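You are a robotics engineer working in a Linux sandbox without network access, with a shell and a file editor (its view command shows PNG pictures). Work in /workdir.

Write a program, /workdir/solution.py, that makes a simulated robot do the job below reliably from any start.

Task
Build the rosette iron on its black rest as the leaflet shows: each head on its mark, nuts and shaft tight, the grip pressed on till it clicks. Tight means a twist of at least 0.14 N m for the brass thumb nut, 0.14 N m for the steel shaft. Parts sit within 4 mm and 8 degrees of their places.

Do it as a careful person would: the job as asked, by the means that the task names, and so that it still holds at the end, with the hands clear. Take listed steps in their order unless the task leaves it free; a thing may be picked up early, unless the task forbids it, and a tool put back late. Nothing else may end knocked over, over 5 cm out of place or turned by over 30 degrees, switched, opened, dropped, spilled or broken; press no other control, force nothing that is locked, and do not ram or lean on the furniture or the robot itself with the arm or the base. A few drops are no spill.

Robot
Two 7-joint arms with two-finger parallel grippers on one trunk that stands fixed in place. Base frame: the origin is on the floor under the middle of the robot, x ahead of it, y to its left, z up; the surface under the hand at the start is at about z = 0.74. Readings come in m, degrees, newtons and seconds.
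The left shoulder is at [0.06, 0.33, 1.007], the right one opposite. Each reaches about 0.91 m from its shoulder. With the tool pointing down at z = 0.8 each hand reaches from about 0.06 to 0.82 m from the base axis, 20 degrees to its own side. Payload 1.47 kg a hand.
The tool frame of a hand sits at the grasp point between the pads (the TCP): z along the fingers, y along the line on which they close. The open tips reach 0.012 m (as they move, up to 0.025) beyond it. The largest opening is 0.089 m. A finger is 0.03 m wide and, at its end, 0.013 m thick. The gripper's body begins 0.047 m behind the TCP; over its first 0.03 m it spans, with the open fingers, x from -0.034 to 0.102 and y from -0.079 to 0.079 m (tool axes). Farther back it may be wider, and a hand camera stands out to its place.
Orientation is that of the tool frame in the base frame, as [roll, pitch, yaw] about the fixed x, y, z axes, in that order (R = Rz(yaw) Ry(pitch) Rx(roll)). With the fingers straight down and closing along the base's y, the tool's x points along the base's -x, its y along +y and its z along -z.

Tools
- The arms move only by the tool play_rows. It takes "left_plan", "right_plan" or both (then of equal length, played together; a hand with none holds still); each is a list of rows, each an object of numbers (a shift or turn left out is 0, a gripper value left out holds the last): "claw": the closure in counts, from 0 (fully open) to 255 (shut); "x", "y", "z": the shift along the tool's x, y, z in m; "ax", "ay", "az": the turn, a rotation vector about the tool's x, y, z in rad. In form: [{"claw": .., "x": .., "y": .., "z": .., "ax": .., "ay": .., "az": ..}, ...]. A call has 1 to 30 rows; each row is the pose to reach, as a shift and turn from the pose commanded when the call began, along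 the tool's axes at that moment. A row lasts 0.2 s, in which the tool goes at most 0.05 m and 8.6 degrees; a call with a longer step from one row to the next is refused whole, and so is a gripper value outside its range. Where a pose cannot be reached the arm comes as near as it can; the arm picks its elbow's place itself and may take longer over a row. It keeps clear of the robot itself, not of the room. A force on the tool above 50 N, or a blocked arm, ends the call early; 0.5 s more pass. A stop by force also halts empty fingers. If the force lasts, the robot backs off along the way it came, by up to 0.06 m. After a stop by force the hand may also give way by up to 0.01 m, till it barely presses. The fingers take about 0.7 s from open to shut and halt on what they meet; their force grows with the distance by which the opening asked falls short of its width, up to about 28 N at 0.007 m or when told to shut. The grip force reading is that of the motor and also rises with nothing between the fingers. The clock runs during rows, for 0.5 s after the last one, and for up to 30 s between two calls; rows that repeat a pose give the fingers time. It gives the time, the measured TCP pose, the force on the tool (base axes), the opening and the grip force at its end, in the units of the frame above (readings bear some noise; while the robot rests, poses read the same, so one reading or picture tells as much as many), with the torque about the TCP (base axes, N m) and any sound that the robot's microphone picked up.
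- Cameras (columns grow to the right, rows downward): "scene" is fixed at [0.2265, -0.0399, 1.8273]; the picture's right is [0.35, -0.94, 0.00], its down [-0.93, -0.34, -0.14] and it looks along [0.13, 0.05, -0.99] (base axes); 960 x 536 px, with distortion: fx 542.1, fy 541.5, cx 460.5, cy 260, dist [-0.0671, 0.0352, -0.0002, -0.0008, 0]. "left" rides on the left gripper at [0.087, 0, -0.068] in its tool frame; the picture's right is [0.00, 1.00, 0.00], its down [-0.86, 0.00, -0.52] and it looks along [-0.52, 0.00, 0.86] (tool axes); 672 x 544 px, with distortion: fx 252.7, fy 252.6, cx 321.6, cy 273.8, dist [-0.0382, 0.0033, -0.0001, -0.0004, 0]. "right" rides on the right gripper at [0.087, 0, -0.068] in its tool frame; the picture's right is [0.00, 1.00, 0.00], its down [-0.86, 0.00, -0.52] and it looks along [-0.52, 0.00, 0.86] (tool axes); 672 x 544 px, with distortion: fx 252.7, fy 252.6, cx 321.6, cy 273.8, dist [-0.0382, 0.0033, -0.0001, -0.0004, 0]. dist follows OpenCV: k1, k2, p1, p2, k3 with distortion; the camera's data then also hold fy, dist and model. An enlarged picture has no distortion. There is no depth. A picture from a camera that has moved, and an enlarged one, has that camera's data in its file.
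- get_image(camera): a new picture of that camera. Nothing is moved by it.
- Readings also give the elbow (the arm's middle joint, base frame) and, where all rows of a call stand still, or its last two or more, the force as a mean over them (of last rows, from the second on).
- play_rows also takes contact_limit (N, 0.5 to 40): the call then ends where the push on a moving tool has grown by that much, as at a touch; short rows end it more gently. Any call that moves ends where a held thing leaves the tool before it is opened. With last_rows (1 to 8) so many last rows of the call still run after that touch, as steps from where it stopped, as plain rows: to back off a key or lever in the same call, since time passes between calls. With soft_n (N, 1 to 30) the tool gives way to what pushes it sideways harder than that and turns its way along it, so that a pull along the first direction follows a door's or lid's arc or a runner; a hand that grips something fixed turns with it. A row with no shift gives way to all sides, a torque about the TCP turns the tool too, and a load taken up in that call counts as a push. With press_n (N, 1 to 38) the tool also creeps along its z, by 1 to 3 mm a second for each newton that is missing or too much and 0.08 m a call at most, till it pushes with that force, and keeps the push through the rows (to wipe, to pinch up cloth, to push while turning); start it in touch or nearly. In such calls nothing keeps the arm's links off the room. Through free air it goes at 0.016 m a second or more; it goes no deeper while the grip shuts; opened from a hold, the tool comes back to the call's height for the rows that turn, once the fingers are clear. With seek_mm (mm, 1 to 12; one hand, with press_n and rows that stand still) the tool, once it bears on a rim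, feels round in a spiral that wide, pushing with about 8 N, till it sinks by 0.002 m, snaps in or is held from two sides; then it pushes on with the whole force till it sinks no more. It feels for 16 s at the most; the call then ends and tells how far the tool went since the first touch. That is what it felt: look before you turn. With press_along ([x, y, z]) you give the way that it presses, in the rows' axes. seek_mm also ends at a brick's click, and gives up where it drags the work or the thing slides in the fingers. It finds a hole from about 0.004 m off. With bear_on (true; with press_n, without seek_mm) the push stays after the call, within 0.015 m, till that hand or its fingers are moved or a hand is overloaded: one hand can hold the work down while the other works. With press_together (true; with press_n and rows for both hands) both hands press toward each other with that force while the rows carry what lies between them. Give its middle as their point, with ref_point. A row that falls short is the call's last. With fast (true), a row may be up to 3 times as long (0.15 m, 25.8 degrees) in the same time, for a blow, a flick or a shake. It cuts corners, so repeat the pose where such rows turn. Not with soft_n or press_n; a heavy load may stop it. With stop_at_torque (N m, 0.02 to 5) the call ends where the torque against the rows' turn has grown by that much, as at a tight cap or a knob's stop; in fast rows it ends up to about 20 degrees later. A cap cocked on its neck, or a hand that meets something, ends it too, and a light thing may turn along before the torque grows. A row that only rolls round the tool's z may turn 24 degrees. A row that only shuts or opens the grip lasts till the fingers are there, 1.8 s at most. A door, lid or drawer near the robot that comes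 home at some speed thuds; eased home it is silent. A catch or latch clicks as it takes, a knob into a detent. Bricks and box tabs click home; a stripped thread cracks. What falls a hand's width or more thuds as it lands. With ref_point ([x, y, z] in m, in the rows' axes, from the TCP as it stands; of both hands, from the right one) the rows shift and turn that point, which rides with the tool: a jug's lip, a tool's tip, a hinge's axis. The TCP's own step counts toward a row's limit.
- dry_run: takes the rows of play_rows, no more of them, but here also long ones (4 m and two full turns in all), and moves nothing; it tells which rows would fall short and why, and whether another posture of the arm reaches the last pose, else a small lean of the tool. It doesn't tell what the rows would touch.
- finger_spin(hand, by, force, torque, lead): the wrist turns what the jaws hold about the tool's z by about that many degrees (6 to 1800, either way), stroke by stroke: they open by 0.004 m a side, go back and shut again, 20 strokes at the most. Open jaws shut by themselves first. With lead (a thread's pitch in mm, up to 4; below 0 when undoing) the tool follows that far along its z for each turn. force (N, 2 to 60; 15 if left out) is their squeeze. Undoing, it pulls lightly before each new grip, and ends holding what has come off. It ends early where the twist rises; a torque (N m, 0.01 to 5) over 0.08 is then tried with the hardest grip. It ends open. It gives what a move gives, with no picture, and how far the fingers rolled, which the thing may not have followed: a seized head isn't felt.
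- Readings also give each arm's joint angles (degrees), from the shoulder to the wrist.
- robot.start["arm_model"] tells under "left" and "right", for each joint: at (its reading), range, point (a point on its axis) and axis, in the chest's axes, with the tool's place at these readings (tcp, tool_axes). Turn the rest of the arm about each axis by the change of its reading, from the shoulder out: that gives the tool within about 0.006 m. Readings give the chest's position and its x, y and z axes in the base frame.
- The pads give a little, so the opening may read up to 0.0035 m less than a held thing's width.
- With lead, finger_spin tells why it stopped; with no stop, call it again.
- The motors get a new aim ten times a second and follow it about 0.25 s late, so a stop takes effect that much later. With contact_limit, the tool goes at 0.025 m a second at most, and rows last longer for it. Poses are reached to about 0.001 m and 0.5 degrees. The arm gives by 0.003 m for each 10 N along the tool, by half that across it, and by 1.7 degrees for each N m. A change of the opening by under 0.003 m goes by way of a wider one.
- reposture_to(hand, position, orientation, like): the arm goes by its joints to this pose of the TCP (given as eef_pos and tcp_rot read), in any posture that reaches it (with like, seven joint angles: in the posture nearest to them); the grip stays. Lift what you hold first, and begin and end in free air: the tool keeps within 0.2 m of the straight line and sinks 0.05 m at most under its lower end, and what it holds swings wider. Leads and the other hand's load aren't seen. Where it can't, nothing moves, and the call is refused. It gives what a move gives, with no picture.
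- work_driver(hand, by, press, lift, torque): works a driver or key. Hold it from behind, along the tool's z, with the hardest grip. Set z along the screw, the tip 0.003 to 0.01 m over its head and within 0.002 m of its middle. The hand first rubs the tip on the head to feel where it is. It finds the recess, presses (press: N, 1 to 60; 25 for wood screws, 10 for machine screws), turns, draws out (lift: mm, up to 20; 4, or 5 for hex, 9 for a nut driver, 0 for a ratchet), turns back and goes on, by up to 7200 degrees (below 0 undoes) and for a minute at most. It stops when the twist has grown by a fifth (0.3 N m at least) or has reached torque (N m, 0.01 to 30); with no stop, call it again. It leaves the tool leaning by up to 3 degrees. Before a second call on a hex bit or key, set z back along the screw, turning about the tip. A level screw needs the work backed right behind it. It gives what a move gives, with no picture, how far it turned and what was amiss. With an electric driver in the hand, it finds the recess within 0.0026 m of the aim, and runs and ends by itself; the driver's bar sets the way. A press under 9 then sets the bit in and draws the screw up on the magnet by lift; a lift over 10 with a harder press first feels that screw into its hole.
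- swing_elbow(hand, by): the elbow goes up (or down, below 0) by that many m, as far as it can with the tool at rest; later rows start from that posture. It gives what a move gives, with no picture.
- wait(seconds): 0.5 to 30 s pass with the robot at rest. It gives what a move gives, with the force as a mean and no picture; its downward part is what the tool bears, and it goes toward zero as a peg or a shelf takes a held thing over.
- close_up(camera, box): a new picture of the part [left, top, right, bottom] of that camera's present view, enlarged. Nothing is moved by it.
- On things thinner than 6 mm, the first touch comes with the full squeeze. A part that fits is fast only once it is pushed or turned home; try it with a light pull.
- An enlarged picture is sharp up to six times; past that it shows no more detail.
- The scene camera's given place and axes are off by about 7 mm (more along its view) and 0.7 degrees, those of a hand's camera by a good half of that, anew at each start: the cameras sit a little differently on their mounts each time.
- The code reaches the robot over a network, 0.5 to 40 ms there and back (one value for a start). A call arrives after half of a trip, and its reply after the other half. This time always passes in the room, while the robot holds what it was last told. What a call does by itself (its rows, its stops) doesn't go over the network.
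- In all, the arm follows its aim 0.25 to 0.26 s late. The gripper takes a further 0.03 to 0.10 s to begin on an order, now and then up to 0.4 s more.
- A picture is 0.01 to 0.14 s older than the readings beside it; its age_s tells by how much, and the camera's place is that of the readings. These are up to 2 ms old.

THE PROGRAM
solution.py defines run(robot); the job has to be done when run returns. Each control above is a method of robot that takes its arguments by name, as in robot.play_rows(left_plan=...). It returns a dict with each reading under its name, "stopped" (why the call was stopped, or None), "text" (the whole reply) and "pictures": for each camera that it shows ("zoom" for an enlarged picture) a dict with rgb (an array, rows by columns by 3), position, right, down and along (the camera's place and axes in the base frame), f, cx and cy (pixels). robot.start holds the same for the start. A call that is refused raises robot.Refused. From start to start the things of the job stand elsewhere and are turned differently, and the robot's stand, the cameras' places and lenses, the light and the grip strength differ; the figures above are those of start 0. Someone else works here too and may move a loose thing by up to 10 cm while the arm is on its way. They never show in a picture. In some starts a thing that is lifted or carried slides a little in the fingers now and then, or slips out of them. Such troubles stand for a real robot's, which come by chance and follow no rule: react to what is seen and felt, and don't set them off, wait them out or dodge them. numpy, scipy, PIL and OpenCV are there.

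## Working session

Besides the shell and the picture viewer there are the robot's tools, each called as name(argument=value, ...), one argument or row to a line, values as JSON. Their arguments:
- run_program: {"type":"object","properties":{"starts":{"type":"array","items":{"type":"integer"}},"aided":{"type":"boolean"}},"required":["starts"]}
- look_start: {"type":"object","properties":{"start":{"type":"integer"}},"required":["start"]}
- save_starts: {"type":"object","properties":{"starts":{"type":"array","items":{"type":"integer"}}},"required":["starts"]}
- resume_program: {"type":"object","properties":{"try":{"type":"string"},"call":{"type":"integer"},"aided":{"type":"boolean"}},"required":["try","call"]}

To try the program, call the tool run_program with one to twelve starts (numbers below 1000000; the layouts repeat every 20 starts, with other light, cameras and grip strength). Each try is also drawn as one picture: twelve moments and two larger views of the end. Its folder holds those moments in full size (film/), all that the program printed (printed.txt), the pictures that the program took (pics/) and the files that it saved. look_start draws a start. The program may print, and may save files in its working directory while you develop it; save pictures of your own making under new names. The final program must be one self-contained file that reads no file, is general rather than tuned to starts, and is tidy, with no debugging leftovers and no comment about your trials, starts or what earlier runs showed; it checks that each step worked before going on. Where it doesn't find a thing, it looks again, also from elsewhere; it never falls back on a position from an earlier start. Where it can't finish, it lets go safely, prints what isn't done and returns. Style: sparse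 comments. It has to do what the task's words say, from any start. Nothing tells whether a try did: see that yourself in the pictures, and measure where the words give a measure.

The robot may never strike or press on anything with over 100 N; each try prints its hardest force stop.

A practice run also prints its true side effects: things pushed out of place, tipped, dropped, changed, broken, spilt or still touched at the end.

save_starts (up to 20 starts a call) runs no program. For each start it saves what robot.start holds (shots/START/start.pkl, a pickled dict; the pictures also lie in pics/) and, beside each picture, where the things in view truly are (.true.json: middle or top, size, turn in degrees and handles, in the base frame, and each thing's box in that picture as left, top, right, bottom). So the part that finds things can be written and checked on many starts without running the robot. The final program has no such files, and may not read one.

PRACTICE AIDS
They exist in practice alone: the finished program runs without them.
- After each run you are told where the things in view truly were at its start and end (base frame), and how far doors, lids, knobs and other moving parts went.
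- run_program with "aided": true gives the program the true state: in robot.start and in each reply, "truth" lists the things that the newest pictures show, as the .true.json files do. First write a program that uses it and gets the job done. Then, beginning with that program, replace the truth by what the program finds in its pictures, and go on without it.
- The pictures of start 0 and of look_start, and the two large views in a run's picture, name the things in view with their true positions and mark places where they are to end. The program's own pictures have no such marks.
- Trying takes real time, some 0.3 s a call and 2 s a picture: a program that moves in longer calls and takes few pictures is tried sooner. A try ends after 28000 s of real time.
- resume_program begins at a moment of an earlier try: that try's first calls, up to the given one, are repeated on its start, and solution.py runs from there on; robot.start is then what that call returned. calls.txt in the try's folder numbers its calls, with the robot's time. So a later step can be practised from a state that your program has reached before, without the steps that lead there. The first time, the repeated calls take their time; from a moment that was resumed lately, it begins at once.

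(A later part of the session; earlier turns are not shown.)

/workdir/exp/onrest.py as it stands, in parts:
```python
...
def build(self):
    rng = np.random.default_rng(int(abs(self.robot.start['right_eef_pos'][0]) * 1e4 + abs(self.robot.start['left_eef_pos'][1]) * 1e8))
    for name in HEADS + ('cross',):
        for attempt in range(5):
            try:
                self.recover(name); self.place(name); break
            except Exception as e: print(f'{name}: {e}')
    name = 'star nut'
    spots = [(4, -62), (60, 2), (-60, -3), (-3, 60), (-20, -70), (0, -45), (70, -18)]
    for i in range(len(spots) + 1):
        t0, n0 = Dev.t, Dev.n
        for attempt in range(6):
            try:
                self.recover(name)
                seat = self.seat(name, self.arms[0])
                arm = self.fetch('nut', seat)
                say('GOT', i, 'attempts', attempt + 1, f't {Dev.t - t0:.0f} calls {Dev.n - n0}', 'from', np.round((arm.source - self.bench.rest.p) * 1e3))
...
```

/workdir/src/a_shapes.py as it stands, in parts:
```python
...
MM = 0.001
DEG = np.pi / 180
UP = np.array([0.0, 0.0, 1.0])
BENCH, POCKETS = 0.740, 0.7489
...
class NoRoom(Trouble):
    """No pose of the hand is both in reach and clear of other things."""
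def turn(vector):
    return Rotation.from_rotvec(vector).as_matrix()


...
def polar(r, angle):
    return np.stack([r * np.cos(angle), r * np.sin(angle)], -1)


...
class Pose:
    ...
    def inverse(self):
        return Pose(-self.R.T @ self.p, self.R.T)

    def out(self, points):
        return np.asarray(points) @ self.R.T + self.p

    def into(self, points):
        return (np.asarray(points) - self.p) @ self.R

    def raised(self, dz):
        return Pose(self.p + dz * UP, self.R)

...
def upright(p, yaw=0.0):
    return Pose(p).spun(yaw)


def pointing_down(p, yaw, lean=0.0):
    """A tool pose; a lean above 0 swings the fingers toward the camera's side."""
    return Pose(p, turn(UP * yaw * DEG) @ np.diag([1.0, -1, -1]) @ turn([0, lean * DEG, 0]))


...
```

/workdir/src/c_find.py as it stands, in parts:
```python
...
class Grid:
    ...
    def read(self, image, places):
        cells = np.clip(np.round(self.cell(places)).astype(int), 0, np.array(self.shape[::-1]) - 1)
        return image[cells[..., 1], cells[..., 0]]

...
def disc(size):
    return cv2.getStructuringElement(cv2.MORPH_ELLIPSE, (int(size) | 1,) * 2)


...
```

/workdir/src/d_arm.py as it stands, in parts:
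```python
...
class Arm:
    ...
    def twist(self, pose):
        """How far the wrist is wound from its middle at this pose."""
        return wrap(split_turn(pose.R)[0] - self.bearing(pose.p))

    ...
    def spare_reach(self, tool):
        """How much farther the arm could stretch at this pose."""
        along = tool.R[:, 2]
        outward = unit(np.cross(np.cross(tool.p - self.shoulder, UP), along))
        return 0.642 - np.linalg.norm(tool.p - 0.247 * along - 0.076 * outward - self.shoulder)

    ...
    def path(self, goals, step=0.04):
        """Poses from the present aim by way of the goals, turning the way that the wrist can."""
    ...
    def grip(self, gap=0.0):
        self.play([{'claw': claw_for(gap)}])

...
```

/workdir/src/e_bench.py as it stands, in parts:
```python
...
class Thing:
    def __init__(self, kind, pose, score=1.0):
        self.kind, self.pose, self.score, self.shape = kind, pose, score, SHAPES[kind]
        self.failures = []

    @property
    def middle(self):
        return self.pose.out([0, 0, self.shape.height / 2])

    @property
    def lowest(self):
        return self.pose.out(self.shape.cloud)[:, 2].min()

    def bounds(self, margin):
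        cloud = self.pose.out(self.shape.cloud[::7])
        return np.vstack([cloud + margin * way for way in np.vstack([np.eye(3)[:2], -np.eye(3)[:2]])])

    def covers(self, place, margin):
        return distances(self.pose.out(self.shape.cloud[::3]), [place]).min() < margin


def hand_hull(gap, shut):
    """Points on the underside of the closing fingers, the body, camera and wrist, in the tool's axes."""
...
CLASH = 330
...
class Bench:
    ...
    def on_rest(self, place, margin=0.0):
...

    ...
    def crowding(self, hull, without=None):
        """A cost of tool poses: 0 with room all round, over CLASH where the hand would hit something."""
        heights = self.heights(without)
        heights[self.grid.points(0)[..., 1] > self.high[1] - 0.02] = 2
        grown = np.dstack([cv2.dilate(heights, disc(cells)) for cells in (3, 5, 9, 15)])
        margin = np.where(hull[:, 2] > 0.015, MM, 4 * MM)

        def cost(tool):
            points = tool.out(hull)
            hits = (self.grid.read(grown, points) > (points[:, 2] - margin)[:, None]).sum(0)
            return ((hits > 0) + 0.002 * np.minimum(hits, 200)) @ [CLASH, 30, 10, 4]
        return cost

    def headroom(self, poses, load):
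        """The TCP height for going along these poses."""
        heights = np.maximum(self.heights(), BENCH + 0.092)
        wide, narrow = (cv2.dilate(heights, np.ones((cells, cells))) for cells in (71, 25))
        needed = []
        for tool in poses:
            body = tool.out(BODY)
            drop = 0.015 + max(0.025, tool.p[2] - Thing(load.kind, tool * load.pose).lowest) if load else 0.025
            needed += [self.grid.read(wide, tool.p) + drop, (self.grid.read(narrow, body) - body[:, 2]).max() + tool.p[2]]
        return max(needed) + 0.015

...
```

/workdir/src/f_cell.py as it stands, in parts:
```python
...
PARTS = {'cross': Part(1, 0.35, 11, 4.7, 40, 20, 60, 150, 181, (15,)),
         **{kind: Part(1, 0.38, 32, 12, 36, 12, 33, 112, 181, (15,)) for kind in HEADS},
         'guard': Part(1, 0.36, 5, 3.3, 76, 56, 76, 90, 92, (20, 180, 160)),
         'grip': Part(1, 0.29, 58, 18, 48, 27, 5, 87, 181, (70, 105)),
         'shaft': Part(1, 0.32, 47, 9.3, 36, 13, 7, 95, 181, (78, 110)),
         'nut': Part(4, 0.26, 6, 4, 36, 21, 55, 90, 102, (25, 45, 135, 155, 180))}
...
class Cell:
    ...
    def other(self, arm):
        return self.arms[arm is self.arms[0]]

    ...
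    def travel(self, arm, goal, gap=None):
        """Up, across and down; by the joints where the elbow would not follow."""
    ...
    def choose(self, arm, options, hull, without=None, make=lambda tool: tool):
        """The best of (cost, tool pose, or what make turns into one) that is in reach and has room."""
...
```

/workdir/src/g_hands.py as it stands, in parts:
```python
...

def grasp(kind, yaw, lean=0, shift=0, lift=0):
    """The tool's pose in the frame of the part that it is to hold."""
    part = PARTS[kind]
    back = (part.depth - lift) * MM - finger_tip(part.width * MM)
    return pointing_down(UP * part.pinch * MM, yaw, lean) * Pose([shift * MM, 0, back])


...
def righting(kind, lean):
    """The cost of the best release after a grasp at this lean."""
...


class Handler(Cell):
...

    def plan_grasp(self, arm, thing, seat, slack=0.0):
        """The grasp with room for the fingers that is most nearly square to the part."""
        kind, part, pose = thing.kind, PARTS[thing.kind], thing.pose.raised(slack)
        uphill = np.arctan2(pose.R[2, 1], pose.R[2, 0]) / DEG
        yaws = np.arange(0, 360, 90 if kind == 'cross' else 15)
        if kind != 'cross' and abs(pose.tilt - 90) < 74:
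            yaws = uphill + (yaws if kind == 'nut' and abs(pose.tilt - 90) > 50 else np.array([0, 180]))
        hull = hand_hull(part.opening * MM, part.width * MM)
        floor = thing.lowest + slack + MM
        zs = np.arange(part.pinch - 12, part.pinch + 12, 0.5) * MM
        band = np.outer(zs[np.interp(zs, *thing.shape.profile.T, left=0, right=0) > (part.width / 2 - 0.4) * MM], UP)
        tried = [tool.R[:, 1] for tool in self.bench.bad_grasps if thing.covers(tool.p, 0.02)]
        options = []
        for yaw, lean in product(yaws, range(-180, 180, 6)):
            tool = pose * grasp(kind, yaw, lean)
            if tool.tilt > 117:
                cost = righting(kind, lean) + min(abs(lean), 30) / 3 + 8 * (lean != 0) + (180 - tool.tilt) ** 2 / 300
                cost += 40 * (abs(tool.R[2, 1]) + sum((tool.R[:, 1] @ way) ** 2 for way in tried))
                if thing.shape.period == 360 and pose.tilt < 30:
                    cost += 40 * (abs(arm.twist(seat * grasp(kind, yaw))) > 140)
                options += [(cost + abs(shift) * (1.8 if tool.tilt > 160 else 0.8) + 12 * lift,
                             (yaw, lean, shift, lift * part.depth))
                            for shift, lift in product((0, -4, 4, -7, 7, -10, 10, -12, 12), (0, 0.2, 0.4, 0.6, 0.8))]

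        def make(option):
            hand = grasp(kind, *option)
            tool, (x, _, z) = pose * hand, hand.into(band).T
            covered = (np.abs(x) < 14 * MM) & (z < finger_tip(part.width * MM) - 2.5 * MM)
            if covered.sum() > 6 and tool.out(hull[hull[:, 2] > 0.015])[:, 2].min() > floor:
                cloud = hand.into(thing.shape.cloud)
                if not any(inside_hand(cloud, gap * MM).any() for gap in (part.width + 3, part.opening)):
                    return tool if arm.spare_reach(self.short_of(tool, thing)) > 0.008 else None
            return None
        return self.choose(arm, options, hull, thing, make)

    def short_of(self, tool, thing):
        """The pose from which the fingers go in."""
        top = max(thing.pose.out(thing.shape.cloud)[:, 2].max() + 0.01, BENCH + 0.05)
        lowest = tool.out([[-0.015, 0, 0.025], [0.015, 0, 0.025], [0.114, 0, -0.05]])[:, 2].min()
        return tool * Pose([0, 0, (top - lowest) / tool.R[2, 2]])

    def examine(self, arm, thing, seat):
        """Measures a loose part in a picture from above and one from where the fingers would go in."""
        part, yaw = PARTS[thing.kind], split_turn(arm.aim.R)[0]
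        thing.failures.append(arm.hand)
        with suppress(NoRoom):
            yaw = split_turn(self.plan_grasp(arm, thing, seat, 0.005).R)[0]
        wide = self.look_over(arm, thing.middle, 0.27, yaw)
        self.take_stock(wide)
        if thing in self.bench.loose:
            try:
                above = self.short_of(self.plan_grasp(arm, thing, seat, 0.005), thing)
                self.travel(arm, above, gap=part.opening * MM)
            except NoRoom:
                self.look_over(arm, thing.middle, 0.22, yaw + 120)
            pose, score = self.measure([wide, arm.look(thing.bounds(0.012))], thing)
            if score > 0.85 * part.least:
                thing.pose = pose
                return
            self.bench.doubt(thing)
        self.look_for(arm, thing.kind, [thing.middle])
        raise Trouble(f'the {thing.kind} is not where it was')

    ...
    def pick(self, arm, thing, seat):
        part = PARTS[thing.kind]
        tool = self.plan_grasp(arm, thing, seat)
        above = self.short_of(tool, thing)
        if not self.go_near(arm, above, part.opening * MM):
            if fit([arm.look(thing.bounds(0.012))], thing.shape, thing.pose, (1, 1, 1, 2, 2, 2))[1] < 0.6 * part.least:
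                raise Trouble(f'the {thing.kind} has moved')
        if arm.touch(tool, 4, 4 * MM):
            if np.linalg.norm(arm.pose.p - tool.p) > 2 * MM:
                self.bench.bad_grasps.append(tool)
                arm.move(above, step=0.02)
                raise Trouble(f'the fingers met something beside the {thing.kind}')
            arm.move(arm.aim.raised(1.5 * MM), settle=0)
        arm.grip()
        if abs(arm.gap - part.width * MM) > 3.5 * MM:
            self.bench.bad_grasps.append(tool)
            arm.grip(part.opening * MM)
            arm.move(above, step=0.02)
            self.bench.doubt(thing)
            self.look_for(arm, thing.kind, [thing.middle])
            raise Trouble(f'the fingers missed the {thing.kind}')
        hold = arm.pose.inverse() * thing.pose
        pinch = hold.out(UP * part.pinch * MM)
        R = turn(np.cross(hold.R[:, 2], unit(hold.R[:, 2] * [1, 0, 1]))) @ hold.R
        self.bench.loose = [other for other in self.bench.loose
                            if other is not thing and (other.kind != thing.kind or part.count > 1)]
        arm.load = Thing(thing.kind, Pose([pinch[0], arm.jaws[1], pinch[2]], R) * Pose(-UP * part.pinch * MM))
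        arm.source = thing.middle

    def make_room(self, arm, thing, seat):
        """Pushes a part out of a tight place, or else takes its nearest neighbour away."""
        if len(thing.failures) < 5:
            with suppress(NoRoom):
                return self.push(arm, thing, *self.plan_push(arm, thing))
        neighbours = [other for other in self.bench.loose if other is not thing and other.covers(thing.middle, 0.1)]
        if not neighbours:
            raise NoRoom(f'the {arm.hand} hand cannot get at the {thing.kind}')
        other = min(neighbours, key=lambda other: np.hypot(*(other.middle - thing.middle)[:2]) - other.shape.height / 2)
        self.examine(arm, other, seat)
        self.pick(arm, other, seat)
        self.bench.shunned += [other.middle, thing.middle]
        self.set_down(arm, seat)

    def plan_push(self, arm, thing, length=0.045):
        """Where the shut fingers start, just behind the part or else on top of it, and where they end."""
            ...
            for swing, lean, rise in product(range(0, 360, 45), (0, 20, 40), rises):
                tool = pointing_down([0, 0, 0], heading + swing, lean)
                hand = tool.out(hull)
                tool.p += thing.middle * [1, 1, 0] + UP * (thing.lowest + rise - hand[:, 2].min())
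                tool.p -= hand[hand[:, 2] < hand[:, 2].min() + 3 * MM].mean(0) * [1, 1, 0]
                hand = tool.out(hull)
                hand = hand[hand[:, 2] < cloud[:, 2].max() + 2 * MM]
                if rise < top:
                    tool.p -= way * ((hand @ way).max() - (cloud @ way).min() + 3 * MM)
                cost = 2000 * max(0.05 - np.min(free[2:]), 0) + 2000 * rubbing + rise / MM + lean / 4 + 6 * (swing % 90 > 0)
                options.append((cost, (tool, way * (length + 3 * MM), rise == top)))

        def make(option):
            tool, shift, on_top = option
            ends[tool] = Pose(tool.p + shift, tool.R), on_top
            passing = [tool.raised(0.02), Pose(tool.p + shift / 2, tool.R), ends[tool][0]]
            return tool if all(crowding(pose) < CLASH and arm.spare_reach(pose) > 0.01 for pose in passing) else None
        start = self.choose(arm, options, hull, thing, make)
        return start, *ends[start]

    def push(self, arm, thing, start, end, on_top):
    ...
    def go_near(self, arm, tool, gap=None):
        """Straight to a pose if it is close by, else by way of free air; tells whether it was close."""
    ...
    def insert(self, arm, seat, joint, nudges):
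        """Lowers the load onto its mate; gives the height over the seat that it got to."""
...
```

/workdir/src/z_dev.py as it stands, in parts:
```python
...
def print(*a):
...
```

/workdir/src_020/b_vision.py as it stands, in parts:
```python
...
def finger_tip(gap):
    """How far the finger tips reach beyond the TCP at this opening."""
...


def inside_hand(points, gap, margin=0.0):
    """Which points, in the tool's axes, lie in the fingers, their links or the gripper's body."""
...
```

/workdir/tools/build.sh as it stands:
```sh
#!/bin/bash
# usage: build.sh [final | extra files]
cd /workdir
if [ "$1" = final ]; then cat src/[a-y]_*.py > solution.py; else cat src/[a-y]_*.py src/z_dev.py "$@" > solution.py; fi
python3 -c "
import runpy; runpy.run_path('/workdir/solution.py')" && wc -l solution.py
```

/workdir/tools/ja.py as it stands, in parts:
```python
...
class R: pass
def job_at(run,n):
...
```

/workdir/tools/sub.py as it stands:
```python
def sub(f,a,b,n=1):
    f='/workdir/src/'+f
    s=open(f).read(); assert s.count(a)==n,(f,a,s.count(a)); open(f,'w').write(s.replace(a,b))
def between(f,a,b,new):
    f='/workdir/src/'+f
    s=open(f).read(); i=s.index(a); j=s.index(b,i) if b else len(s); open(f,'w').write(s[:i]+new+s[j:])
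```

View /workdir/v/m.png

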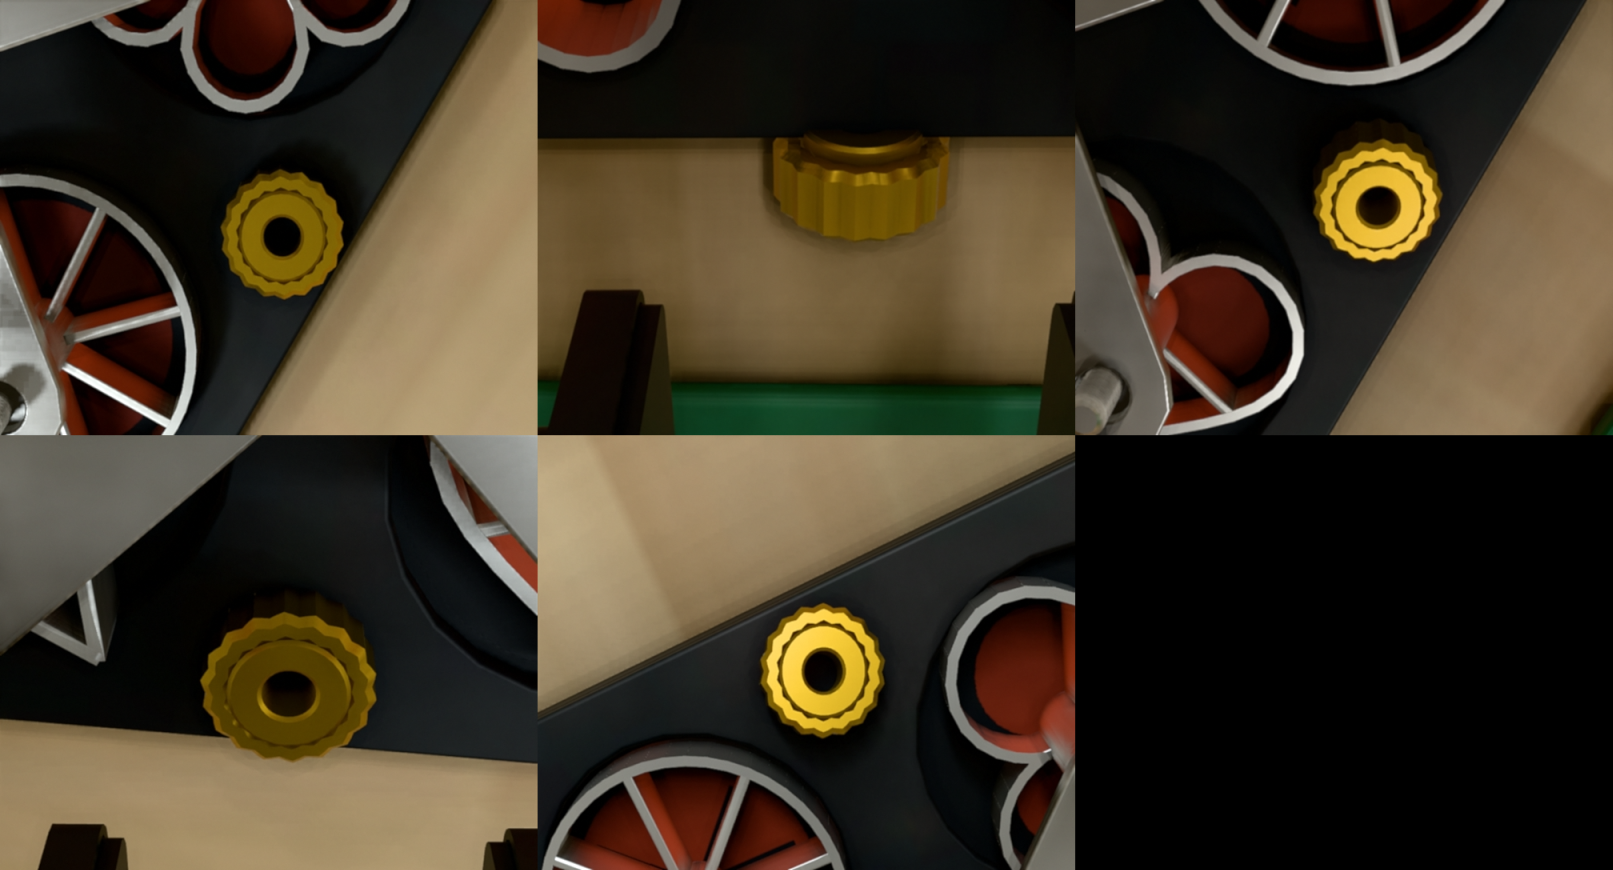

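```bash
cd /workdir; python3 - <<'E'
import sys; sys.path.insert(0,'tools')
from sub import *
sub('e_bench.py',"""        self.failures = []
""","""        self.failures, self.hemmed_in = [], False
""")
sub('e_bench.py',"""    def bounds(self, margin):""","""    @property
    def opening(self):
        part = PARTS[self.kind]
        return (part.width + 7 if self.hemmed_in else part.opening) * MM

    def bounds(self, margin):""")
between('e_bench.py',"""        grown = np.dstack(""","    def headroom(","""        close = without is not None and without.hemmed_in
        grown = np.dstack([cv2.dilate(heights, disc(cells)) for cells in ((1, 3, 5, 9) if close else (3, 5, 9, 15))])
        hull = hull - np.outer(hull[:, 2] > 0.015, [0, 0, MM * close])
        margin = np.where(hull[:, 2] > 0.015, MM, 4 * MM)

        def cost(tool):
            points = tool.out(hull)
            hits = np.count_nonzero(self.grid.read(grown, points) > (points[:, 2] - margin)[:, None], axis=0)
            return ((hits > 0) + 0.002 * np.minimum(hits, 200)) @ [CLASH, 30, 10, 4]
        return cost

""")
between('g_hands.py',"    def plan_grasp(","    def short_of(",'''    def plan_grasp(self, arm, thing, seat, slack=0.0):
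        """The grasp with room for the fingers that is most nearly square to the part; in a tight place, a narrow one."""
        kind, part, pose = thing.kind, PARTS[thing.kind], thing.pose.raised(slack)
        hull = hand_hull(thing.opening, part.width * MM)
        tips = hull[hull[:, 2] > 0.015]
        zs = np.arange(part.pinch - 12, part.pinch + 12, 0.5) * MM
        band = np.outer(zs[np.interp(zs, *thing.shape.profile.T, left=0, right=0) > (part.width / 2 - 0.4) * MM], UP)
        floor, reach = thing.lowest + slack + MM, finger_tip(part.width * MM) - (1.5 if thing.hemmed_in else 2.5) * MM
        tips_crowding = self.bench.crowding(tips, thing)

        def make(option):
            square, offset = option
            hand = Pose(square.out(offset), square.R)
            tool, (x, _, z) = pose * hand, hand.into(band).T
            covered = np.count_nonzero((np.abs(x) < 14 * MM) & (z < reach))
            if covered > 6 and tool.out(tips)[:, 2].min() > floor and tips_crowding(tool) < CLASH:
                cloud = hand.into(thing.shape.cloud)
                if not any(inside_hand(cloud, gap).any() for gap in ((part.width + 3) * MM, thing.opening)):
                    return tool if arm.spare_reach(self.short_of(tool, thing)) > 0.008 else None
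            return None

        try:
            return self.choose(arm, self.grasps(arm, thing, seat), hull, thing, make)
        except NoRoom:
            if thing.hemmed_in:
                raise
        thing.hemmed_in = True
        return self.plan_grasp(arm, thing, seat, slack)

    def grasps(self, arm, thing, seat):
        """(cost, (grasp, offset from it)) of the ways to take a part as it lies."""
        kind, pose = thing.kind, thing.pose
        yaws = np.arange(0, 360, 90 if kind == 'cross' else 15)
        if kind != 'cross' and abs(pose.tilt - 90) < 74:
            uphill = np.arctan2(pose.R[2, 1], pose.R[2, 0]) / DEG
            yaws = uphill + (yaws if kind == 'nut' and abs(pose.tilt - 90) > 50 else np.array([0, 180]))
        tried = [tool.R[:, 1] for tool in self.bench.bad_grasps if thing.covers(tool.p, 0.02)]
        offsets = list(product((0, -4, 4, -7, 7, -10, 10, -12, 12), (0, 0.2, 0.4, 0.6, 0.8)))
        for yaw, lean in product(yaws, range(-180, 180, 6)):
            square = grasp(kind, yaw, lean)
            tool = pose * square
            if tool.tilt > 117:
                cost = righting(kind, lean) + min(abs(lean), 30) / 3 + 8 * (lean != 0) + (180 - tool.tilt) ** 2 / 300
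                cost += 40 * (abs(tool.R[2, 1]) + sum((tool.R[:, 1] @ way) ** 2 for way in tried))
                if thing.shape.period == 360 and pose.tilt < 30:
                    cost += 40 * (abs(arm.twist(seat * grasp(kind, yaw))) > 140)
                dear = 1.8 if tool.tilt > 160 else 0.8
                for shift, lift in offsets:
                    yield cost + dear * abs(shift) + 12 * lift, (square, (shift * MM, 0, -lift * PARTS[kind].depth * MM))

''')
sub('g_hands.py',"def grasp(kind, yaw, lean=0, shift=0, lift=0):","def grasp(kind, yaw, lean=0):")
sub('g_hands.py',"""    back = (part.depth - lift) * MM - finger_tip(part.width * MM)
    return pointing_down(UP * part.pinch * MM, yaw, lean) * Pose([shift * MM, 0, back])
""","""    return pointing_down(UP * part.pinch * MM, yaw, lean) * Pose(UP * (part.depth * MM - finger_tip(part.width * MM)))
""")
sub('g_hands.py',"self.travel(arm, above, gap=part.opening * MM)","self.travel(arm, above, gap=thing.opening)")
sub('g_hands.py',"self.go_near(arm, above, part.opening * MM)","self.go_near(arm, above, thing.opening)")
sub('g_hands.py',"arm.grip(part.opening * MM)","arm.grip(thing.opening)")
sub('g_hands.py',"if score > 0.85 * part.least:","if score > (0.65 if self.bench.on_rest(thing.middle, 0.02) else 0.85) * part.least:")
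between('g_hands.py',"        if len(thing.failures) < 5:","        other = min(neighbours","""        neighbours = [other for other in self.bench.loose if other is not thing and other.covers(thing.middle, 0.1)]
        if len(thing.failures) % 4 or not neighbours:
            with suppress(NoRoom):
                return self.push(arm, thing, *self.plan_push(arm, thing))
        if not neighbours:
            raise NoRoom(f'the {arm.hand} hand cannot get at the {thing.kind}')
""")
E
tools/build.sh; cat > tools/t_rest3.py <<'E'
import sys; sys.path.insert(0,'/workdir/tools')
from ja import *
import cProfile,pstats
j=job_at('024_start77',356); b=j.bench; seat=b.rest.raised(0.05)
real=[t for t in b.loose if t.kind=='nut'][0]; others=[]
def nut(x,y,z,tilt,way): return Thing('nut',Pose(b.rest.p+[x*MM,y*MM,z*MM],upright([0,0,0],way).R@turn([0,tilt*DEG,0]))*Pose(-UP*0.006))
C=[real,nut(8,-68,9,29,222)]
for a in (0,90,180,270):
    for r,z,tilt in ((70,6,0),(71,4,0),(70,6,180),(67,9,30),(68,8,15),(60,10,0),(47,10,0)): C.append(nut(*polar(r,a*DEG),z,tilt,a))
for t in C[int(sys.argv[1])::2]:
    b.loose=[t]; out=[]; t0=time.time()
    for arm in j.arms[::-1]:
        try: g=j.plan_grasp(arm,t,seat); h=g.inverse()*t.pose; out.append(f'grasp{arm.hand[0]} {t.hemmed_in} lean {180-g.tilt:.0f} hold {np.round(h.out(UP*0.006)*1e3,1)} crowd {b.crowding(hand_hull(t.opening,0.021),t)(g):.0f}'); break
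        except NoRoom: pass
        try: s,e,top=j.plan_push(arm,t); out.append(('drag' if top else 'push')+f'{arm.hand[0]} lean {180-s.tilt:.0f} {np.round((e.p-s.p)[:2]*1e3)}'); break
        except NoRoom: pass
    print(np.round((t.middle-b.rest.p)*1e3),round(t.pose.tilt),out,f'{time.time()-t0:.0f}s',flush=True)
E
(timeout 560 python3 tools/t_rest3.py 0 > v/r1.txt 2>&1 &  timeout 560 python3 tools/t_rest3.py 1 > v/r2.txt 2>&1; wait); cat v/r1.txt v/r2.txt
```

```text
2140 solution.py
[  8. -68.   6.] 29 ['dragr lean 0 [-12. -46.]'] 5s
[70.  0.  6.] 0 ['graspr True lean 6 hold [-12.    0.   23.5] crowd 44'] 6s
[70.  0.  6.] 180 ['graspr True lean 6 hold [-12.    0.   23.5] crowd 44'] 4s
[68.  0.  8.] 15 ['graspr True lean 9 hold [-12.   -0.   24.3] crowd 44'] 5s
[47.  0. 10.] 0 [] 10s
[ 0. 71.  4.] 0 ['dragr lean 20 [ 0. 48.]'] 7s
[ 0. 67.  9.] 30 ['graspr True lean 9 hold [-12.    0.   24.3] crowd 44'] 5s
[ 0. 60. 10.] 0 ['dragr lean 0 [ 0. 48.]'] 8s
[-70.   0.   6.] 0 ['graspr True lean 0 hold [-12.    0.   23.5] crowd 44'] 6s
[-70.   0.   6.] 180 ['graspr True lean 0 hold [-12.    0.   23.5] crowd 44'] 5s
[-68.   0.   8.] 15 ['graspr True lean 9 hold [10.  -0.  24.3] crowd 14'] 4s
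[-47.   0.  10.] 0 [] 9s
[  0. -71.   4.] 0 ['dragr lean 20 [  0. -48.]'] 7s
[  0. -67.   9.] 30 ['dragr lean 0 [  0. -48.]'] 5s
[  0. -60.  10.] 0 ['dragr lean 0 [  0. -48.]'] 7s
[  8. -68.   9.] 29 ['graspr True lean 11 hold [ 7.   0.  24.3] crowd 14'] 5s
[71.  0.  4.] 0 ['dragr lean 20 [48.  0.]'] 7s
[67.  0.  9.] 30 ['dragr lean 0 [48.  0.]'] 5s
[60.  0. 10.] 0 ['dragr lean 0 [48.  0.]'] 7s
[ 0. 70.  6.] 0 ['graspr True lean 0 hold [-12.    0.   23.5] crowd 14'] 6s
[ 0. 70.  6.] 180 ['graspr True lean 0 hold [-12.    0.   23.5] crowd 14'] 5s
[ 0. 68.  8.] 15 ['graspr True lean 9 hold [-12.    0.   24.3] crowd 14'] 5s
[ 0. 47. 10.] 0 [] 11s
[-71.   0.   4.] 0 ['dragr lean 0 [-48.   0.]'] 6s
[-67.   0.   9.] 30 ['graspr True lean 9 hold [12.  -0.  24.3] crowd 14'] 5s
[-60.   0.  10.] 0 ['dragr lean 0 [-48.   0.]'] 8s
[  0. -70.   6.] 0 ['graspr True lean 0 hold [12.  -0.  24.3] crowd 14'] 5s
[  0. -70.   6.] 180 ['graspr True lean 0 hold [-12.    0.   23.5] crowd 14'] 4s
[  0. -68.   8.] 15 ['graspr True lean 9 hold [10.   0.  24.3] crowd 44'] 5s
[  0. -47.  10.] 0 ['dragr lean 0 [  0. -48.]'] 6s
```

```bash
cd /workdir; python3 - <<'E'
import sys; sys.path.insert(0,'tools')
from sub import *
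sub('g_hands.py',"""                thing.pose = pose
                return
""","""                floor = POCKETS if thing.kind == 'nut' and self.bench.on_rest(pose.p) else BENCH
                thing.pose = pose.raised(max(floor - Thing(thing.kind, pose).lowest, 0))
                return
""")
sub('g_hands.py',"""                    tool.p -= way * ((hand @ way).max() - (cloud @ way).min() + 3 * MM)
""","""                    tool.p -= way * ((hand @ way).max() - (cloud @ way).min() + 3 * MM)
                elif lean == 0:
                    tool.p += way * (-(hand @ way).min() + thing.middle @ way - 2 * MM)
""")
s=open('exp/onrest.py').read()
s=s.replace("[(4, -62), (60, 2), (-60, -3), (-3, 60), (-20, -70), (0, -45), (70, -18)]","[(4, -66), (62, 2), (-47, -1), (-3, 60)] if self.bench.rest.p[1] > 0 else [(0, -46), (-66, 0), (68, 4), (8, -66)]")
open('exp/onrest.py','w').write(s)
E
tools/build.sh; sed -i 's/for r,z,tilt in .*): C/for r,z,tilt in ((70,6,0),(47,10,0),(60,10,0)): C/' tools/t_rest3.py; (timeout 560 python3 tools/t_rest3.py 0 > v/r1.txt 2>&1 &  timeout 560 python3 tools/t_rest3.py 1 > v/r2.txt 2>&1; wait); cat v/r1.txt v/r2.txt; timeout 300 python3 tools/t_plan.py; tools/build.sh exp/onrest.py
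```

```text
2143 solution.py
Traceback (most recent call last):
  File "/workdir/tools/t_rest3.py", line 15, in <module>
    try: s,e,top=j.plan_push(arm,t); out.append(('drag' if top else 'push')+f'{arm.hand[0]} lean {180-s.tilt:.0f} {np.round((e.p-s.p)[:2]*1e3)}'); break
                 ~~~~~~~~~~~^^^^^^^
  File "/workdir/src/g_hands.py", line 253, in plan_push
    tool.p += way * (-(hand @ way).min() + thing.middle @ way - 2 * MM)
                      ~~~~~~~~~~~~~~~~^^
ValueError: zero-size array to reduction operation minimum which has no identity
[  8. -68.   9.] 29 ['graspr True lean 11 hold [ 7.   0.  24.3] crowd 14'] 6s
Traceback (most recent call last):
  File "/workdir/tools/t_rest3.py", line 15, in <module>
    try: s,e,top=j.plan_push(arm,t); out.append(('drag' if top else 'push')+f'{arm.hand[0]} lean {180-s.tilt:.0f} {np.round((e.p-s.p)[:2]*1e3)}'); break
                 ~~~~~~~~~~~^^^^^^^
  File "/workdir/src/g_hands.py", line 253, in plan_push
    tool.p += way * (-(hand @ way).min() + thing.middle @ way - 2 * MM)
                      ~~~~~~~~~~~~~~~~^^
ValueError: zero-size array to reduction operation minimum which has no identity
0 12 6.3s []
1 12 7.3s ['nut[ 0.796 -0.11 ] r lean 12 hold [ 2.753  0.    30.195] there 0.03']
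2 12 5.7s []
3 12 5.5s []
4 12 5.7s []
5 12 7.1s ['flower[0.363 0.538] l lean 12 hold [ 6.653  0.    44.478] there 0.21']
6 12 6.0s []
7 12 6.7s []
8 12 5.5s []
9 12 5.4s []
10 12 5.6s []
11 12 6.4s []
12 12 3.9s []
13 12 10.5s ['nut[ 0.267 -0.296] r lean 6 hold [ 0.627  0.    27.894] there 0.07']
14 12 3.9s []
15 12 3.9s []
16 12 4.8s []
17 12 4.5s []
18 12 4.5s []
19 12 7.4s ['nut[0.565 0.07 ] l lean 12 hold [ 1.247 -0.    29.395] there 0.21']
2181 solution.py
```

```bash
cd /workdir; python3 - <<'E'
import sys; sys.path.insert(0,'tools')
from sub import *
between('g_hands.py',"                tool.p += thing.middle * [1, 1, 0] + UP","                cost = 2000 * max(0.05","""                foot = hand[hand[:, 2] < hand[:, 2].min() + 3 * MM]
                tool.p += (thing.middle - foot.mean(0)) * [1, 1, 0] + UP * (thing.lowest + rise - hand[:, 2].min())
                if rise < top:
                    low = tool.out(hull[hand[:, 2] < hand[:, 2].min() + top - rise])
                    tool.p -= way * ((low @ way).max() - (cloud @ way).min() + 3 * MM)
                else:
                    tool.p += way * max(np.ptp(foot @ way) / 2 - 4 * MM, 0)
""")
E
tools/build.sh; (timeout 560 python3 tools/t_rest3.py 0 > v/r1.txt 2>&1 &  timeout 560 python3 tools/t_rest3.py 1 > v/r2.txt 2>&1; wait); cat v/r1.txt v/r2.txt; tools/build.sh exp/onrest.py
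```

```text
2142 solution.py
[  8. -68.   6.] 29 ['dragr lean 0 [-12. -46.]'] 6s
[70.  0.  6.] 0 ['graspr True lean 6 hold [-12.    0.   23.5] crowd 44'] 6s
[60.  0. 10.] 0 ['dragr lean 0 [48.  0.]'] 7s
[ 0. 47. 10.] 0 ['dragr lean 0 [12. 46.]'] 7s
[-70.   0.   6.] 0 ['graspr True lean 0 hold [-12.    0.   23.5] crowd 44'] 7s
[-60.   0.  10.] 0 ['dragr lean 0 [-48.   0.]'] 8s
[  0. -47.  10.] 0 ['dragr lean 0 [-12. -46.]'] 5s
[  8. -68.   9.] 29 ['graspr True lean 11 hold [ 7.   0.  24.3] crowd 14'] 5s
[47.  0. 10.] 0 ['dragr lean 0 [48.  0.]'] 6s
[ 0. 70.  6.] 0 ['graspr True lean 0 hold [-12.    0.   23.5] crowd 14'] 5s
[ 0. 60. 10.] 0 ['dragr lean 0 [ 0. 48.]'] 7s
[-47.   0.  10.] 0 ['dragr lean 0 [-46. -12.]'] 6s
[  0. -70.   6.] 0 ['graspr True lean 0 hold [12.  -0.  24.3] crowd 14'] 6s
[  0. -60.  10.] 0 ['dragr lean 0 [  0. -48.]'] 7s
2180 solution.py
```

```bash
cd /workdir; ls; ls runs | tail -8; wc -l src/*.py solution.py; cat tools/build.sh; cat exp/onrest.py
```

```text
cal10.pkl
cal2.pkl
exp
pics
runs
shots
solution.py
src
src_014
src_020
start0
tools
v
024_start63
024_start68
024_start69
024_start70
024_start77
024_start80
025_start64
025_start72
   233 src/a_shapes.py
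   174 src/b_vision.py
   249 src/c_find.py
   267 src/d_arm.py
   179 src/e_bench.py
   235 src/f_cell.py
   395 src/g_hands.py
   328 src/h_job.py
    82 src/z_dev.py
  2180 solution.py
  4322 total
#!/bin/bash
# usage: build.sh [final | extra files]
cd /workdir
if [ "$1" = final ]; then cat src/[a-y]_*.py > solution.py; else cat src/[a-y]_*.py src/z_dev.py "$@" > solution.py; fi
python3 -c "
import runpy; runpy.run_path('/workdir/solution.py')" && wc -l solution.py

# experiment: drop a nut onto the rest again and again and get it back
def build(self):
    rng = np.random.default_rng(int(abs(self.robot.start['right_eef_pos'][0]) * 1e4 + abs(self.robot.start['left_eef_pos'][1]) * 1e8))
    for name in HEADS + ('cross',):
        for attempt in range(5):
            try:
                self.recover(name); self.place(name); break
            except Exception as e: print(f'{name}: {e}')
    name = 'star nut'
    spots = [(4, -66), (62, 2), (-47, -1), (-3, 60)] if self.bench.rest.p[1] > 0 else [(0, -46), (-66, 0), (68, 4), (8, -66)]
    for i in range(len(spots) + 1):
        t0, n0 = Dev.t, Dev.n
        for attempt in range(6):
            try:
                self.recover(name)
                seat = self.seat(name, self.arms[0])
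                arm = self.fetch('nut', seat)
                say('GOT', i, 'attempts', attempt + 1, f't {Dev.t - t0:.0f} calls {Dev.n - n0}', 'from', np.round((arm.source - self.bench.rest.p) * 1e3))
                if i == len(spots): self.set_down(arm, seat); break
                p = self.bench.rest.out(np.r_[spots[i], 0] * MM)
                yaw = np.arctan2(spots[i][1], spots[i][0]) / DEG + 90
                goal = min((pointing_down([*p[:2], 0.806], yaw + k) for k in (0, 180)), key=lambda g: abs(arm.twist(g)))
                self.travel(arm, goal.raised(0.05)); arm.touch(goal, 3, 4 * MM)
                load, arm.load = arm.load, None
                arm.grip(0.03); arm.move(goal.raised(0.06)); arm.load = load
                say('DROP', spots[i])
                break
            except Exception as e:
                print(f'nut: {e}')
                if isinstance(e, Lost): say('GAVEUP lost'); return []
        else:
            say('GAVEUP'); return []
    return []
Job.build = build
Dev.cap = 4000
hook(Handler, 'push', lambda r, s, arm, thing, a, b, top: say('  PUSHED', top, thing.kind, np.round((thing.middle - s.bench.rest.p) * 1e3), round(thing.pose.tilt), np.round((b.p - a.p) * 1e3), 'lean', round(180 - a.tilt)))
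hook(Handler, 'make_room', None, lambda s, arm, thing, seat: say('  MAKEROOM', thing.kind))
```

run_program(
  starts=[72,64],
  aided=true,
)

```text
start 72: the program ran to its end; ended at 857 s after 427 calls; force stops 0; side effects: none; picture: runs/026_start72/film.png
truly, at the start (base frame, m): star head middle [0.58, 0.387, 0.778], turned 60.0 degrees; heart head middle [0.368, 0.481, 0.773], turned 130.0 degrees; wheel head middle [0.384, 0.334, 0.776], turned 43.0 degrees; flower head middle [0.612, 0.19, 0.773], turned -140.0 degrees; steel cross middle [0.475, -0.155, 0.763], turned -90.0 degrees; copper splash guard middle [0.704, -0.185, 0.745], turned 102.0 degrees; brass thumb nut middle [0.6, 0.079, 0.746], turned 68.0 degrees; brass thumb nut middle [0.391, -0.318, 0.746], turned 104.0 degrees; brass thumb nut middle [0.441, -0.306, 0.746], turned 138.0 degrees; brass thumb nut middle [0.568, 0.039, 0.746], turned -93.0 degrees; steel shaft middle [0.585, -0.143, 0.799], turned -90.0 degrees; wooden grip middle [0.334, -0.162, 0.782], turned 157.0 degrees; green silicone mat middle [0.5, 0.357, 0.742], turned -83.0 degrees; green drying board middle [0.485, -0.155, 0.759], turned -90.0 degrees; black iron rest middle [0.45, 0.09, 0.746], turned -90.0 degrees
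truly, at the end (base frame, m): star head middle [0.408, 0.13, 0.782], turned 53.0 degrees; heart head middle [0.404, 0.049, 0.782], turned -90.0 degrees; wheel head middle [0.49, 0.05, 0.782], turned 0.0 degrees; flower head middle [0.49, 0.129, 0.782], turned -150.0 degrees; steel cross middle [0.449, 0.088, 0.81], turned -90.0 degrees; copper splash guard middle [0.704, -0.185, 0.745], turned 102.0 degrees; brass thumb nut middle [0.52, 0.09, 0.755], turned 62.0 degrees; brass thumb nut middle [0.596, 0.084, 0.746], turned -15.0 degrees; brass thumb nut middle [0.385, 0.089, 0.758], turned 151.0 degrees; brass thumb nut middle [0.432, -0.003, 0.746], turned 76.0 degrees; steel shaft middle [0.585, -0.143, 0.799], turned -90.0 degrees; wooden grip middle [0.334, -0.162, 0.782], turned 157.0 degrees; short mould wall middle [0.472, -0.425, 0.779], turned -90.0 degrees; yellow mould pin middle [0.546, -0.406, 0.78], turned -90.0 degrees; long mould wall middle [0.42, -0.48, 0.779], turned -90.0 degrees; yellow mould pin middle [0.546, -0.455, 0.78], turned -90.0 degrees
[154] heart: the heart is not where it was
[427] The iron is built.
[427] t 857.2 calls 427 cpu 250

start 64: the program ran to its end; ended at 736 s after 392 calls; force stops 0; side effects: none; picture: runs/026_start64/film.png
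truly, at the start (base frame, m): star head middle [0.624, 0.196, 0.773], turned 14.0 degrees; heart head middle [0.6, 0.067, 0.773], turned -81.0 degrees; wheel head middle [0.479, 0.279, 0.778], turned 101.0 degrees; flower head middle [0.443, 0.394, 0.773], turned 30.0 degrees; steel cross middle [0.508, -0.29, 0.763], turned 87.0 degrees; copper splash guard middle [0.372, -0.248, 0.753], turned -76.0 degrees; brass thumb nut middle [0.338, -0.112, 0.746], turned 22.0 degrees; brass thumb nut middle [0.631, -0.356, 0.75], turned 91.0 degrees; brass thumb nut middle [0.677, -0.273, 0.746], turned -118.0 degrees; brass thumb nut middle [0.426, -0.407, 0.746], turned 140.0 degrees; steel shaft middle [0.585, -0.243, 0.799], turned -90.0 degrees; wooden grip middle [0.421, -0.332, 0.79], turned -155.0 degrees; green silicone mat middle [0.443, 0.216, 0.742], turned -91.0 degrees; green drying board middle [0.485, -0.255, 0.759], turned -90.0 degrees; black iron rest middle [0.45, -0.01, 0.746], turned -90.0 degrees
truly, at the end (base frame, m): star head middle [0.411, 0.034, 0.782], turned -19.0 degrees; heart head middle [0.407, -0.049, 0.782], turned -90.0 degrees; wheel head middle [0.49, -0.049, 0.782], turned 90.0 degrees; flower head middle [0.491, 0.031, 0.782], turned -30.0 degrees; steel cross middle [0.451, -0.009, 0.81], turned 90.0 degrees; copper splash guard middle [0.372, -0.248, 0.753], turned -76.0 degrees; brass thumb nut middle [0.45, -0.068, 0.76], turned 170.0 degrees; brass thumb nut middle [0.632, -0.356, 0.75], turned 90.0 degrees; brass thumb nut middle [0.606, -0.069, 0.746], turned -77.0 degrees; brass thumb nut middle [0.702, -0.385, 0.746], turned 150.0 degrees; steel shaft middle [0.585, -0.243, 0.799], turned -90.0 degrees; wooden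 grip middle [0.421, -0.332, 0.79], turned -155.0 degrees; short mould wall middle [0.472, -0.525, 0.779], turned -90.0 degrees; yellow mould pin middle [0.546, -0.505, 0.78], turned -90.0 degrees; long mould wall middle [0.42, -0.58, 0.779], turned -90.0 degrees; yellow mould pin middle [0.546, -0.555, 0.78], turned -90.0 degrees
[199] nut: the nut is not where it was
[356] nut: the left arm did not get through: stopped in row 2 (left hand): the arm was blocked (forearm on something
[376] nut: the fingers met something beside the nut
[392] The iron is built.
[392] t 735.8 calls 392 cpu 172
```

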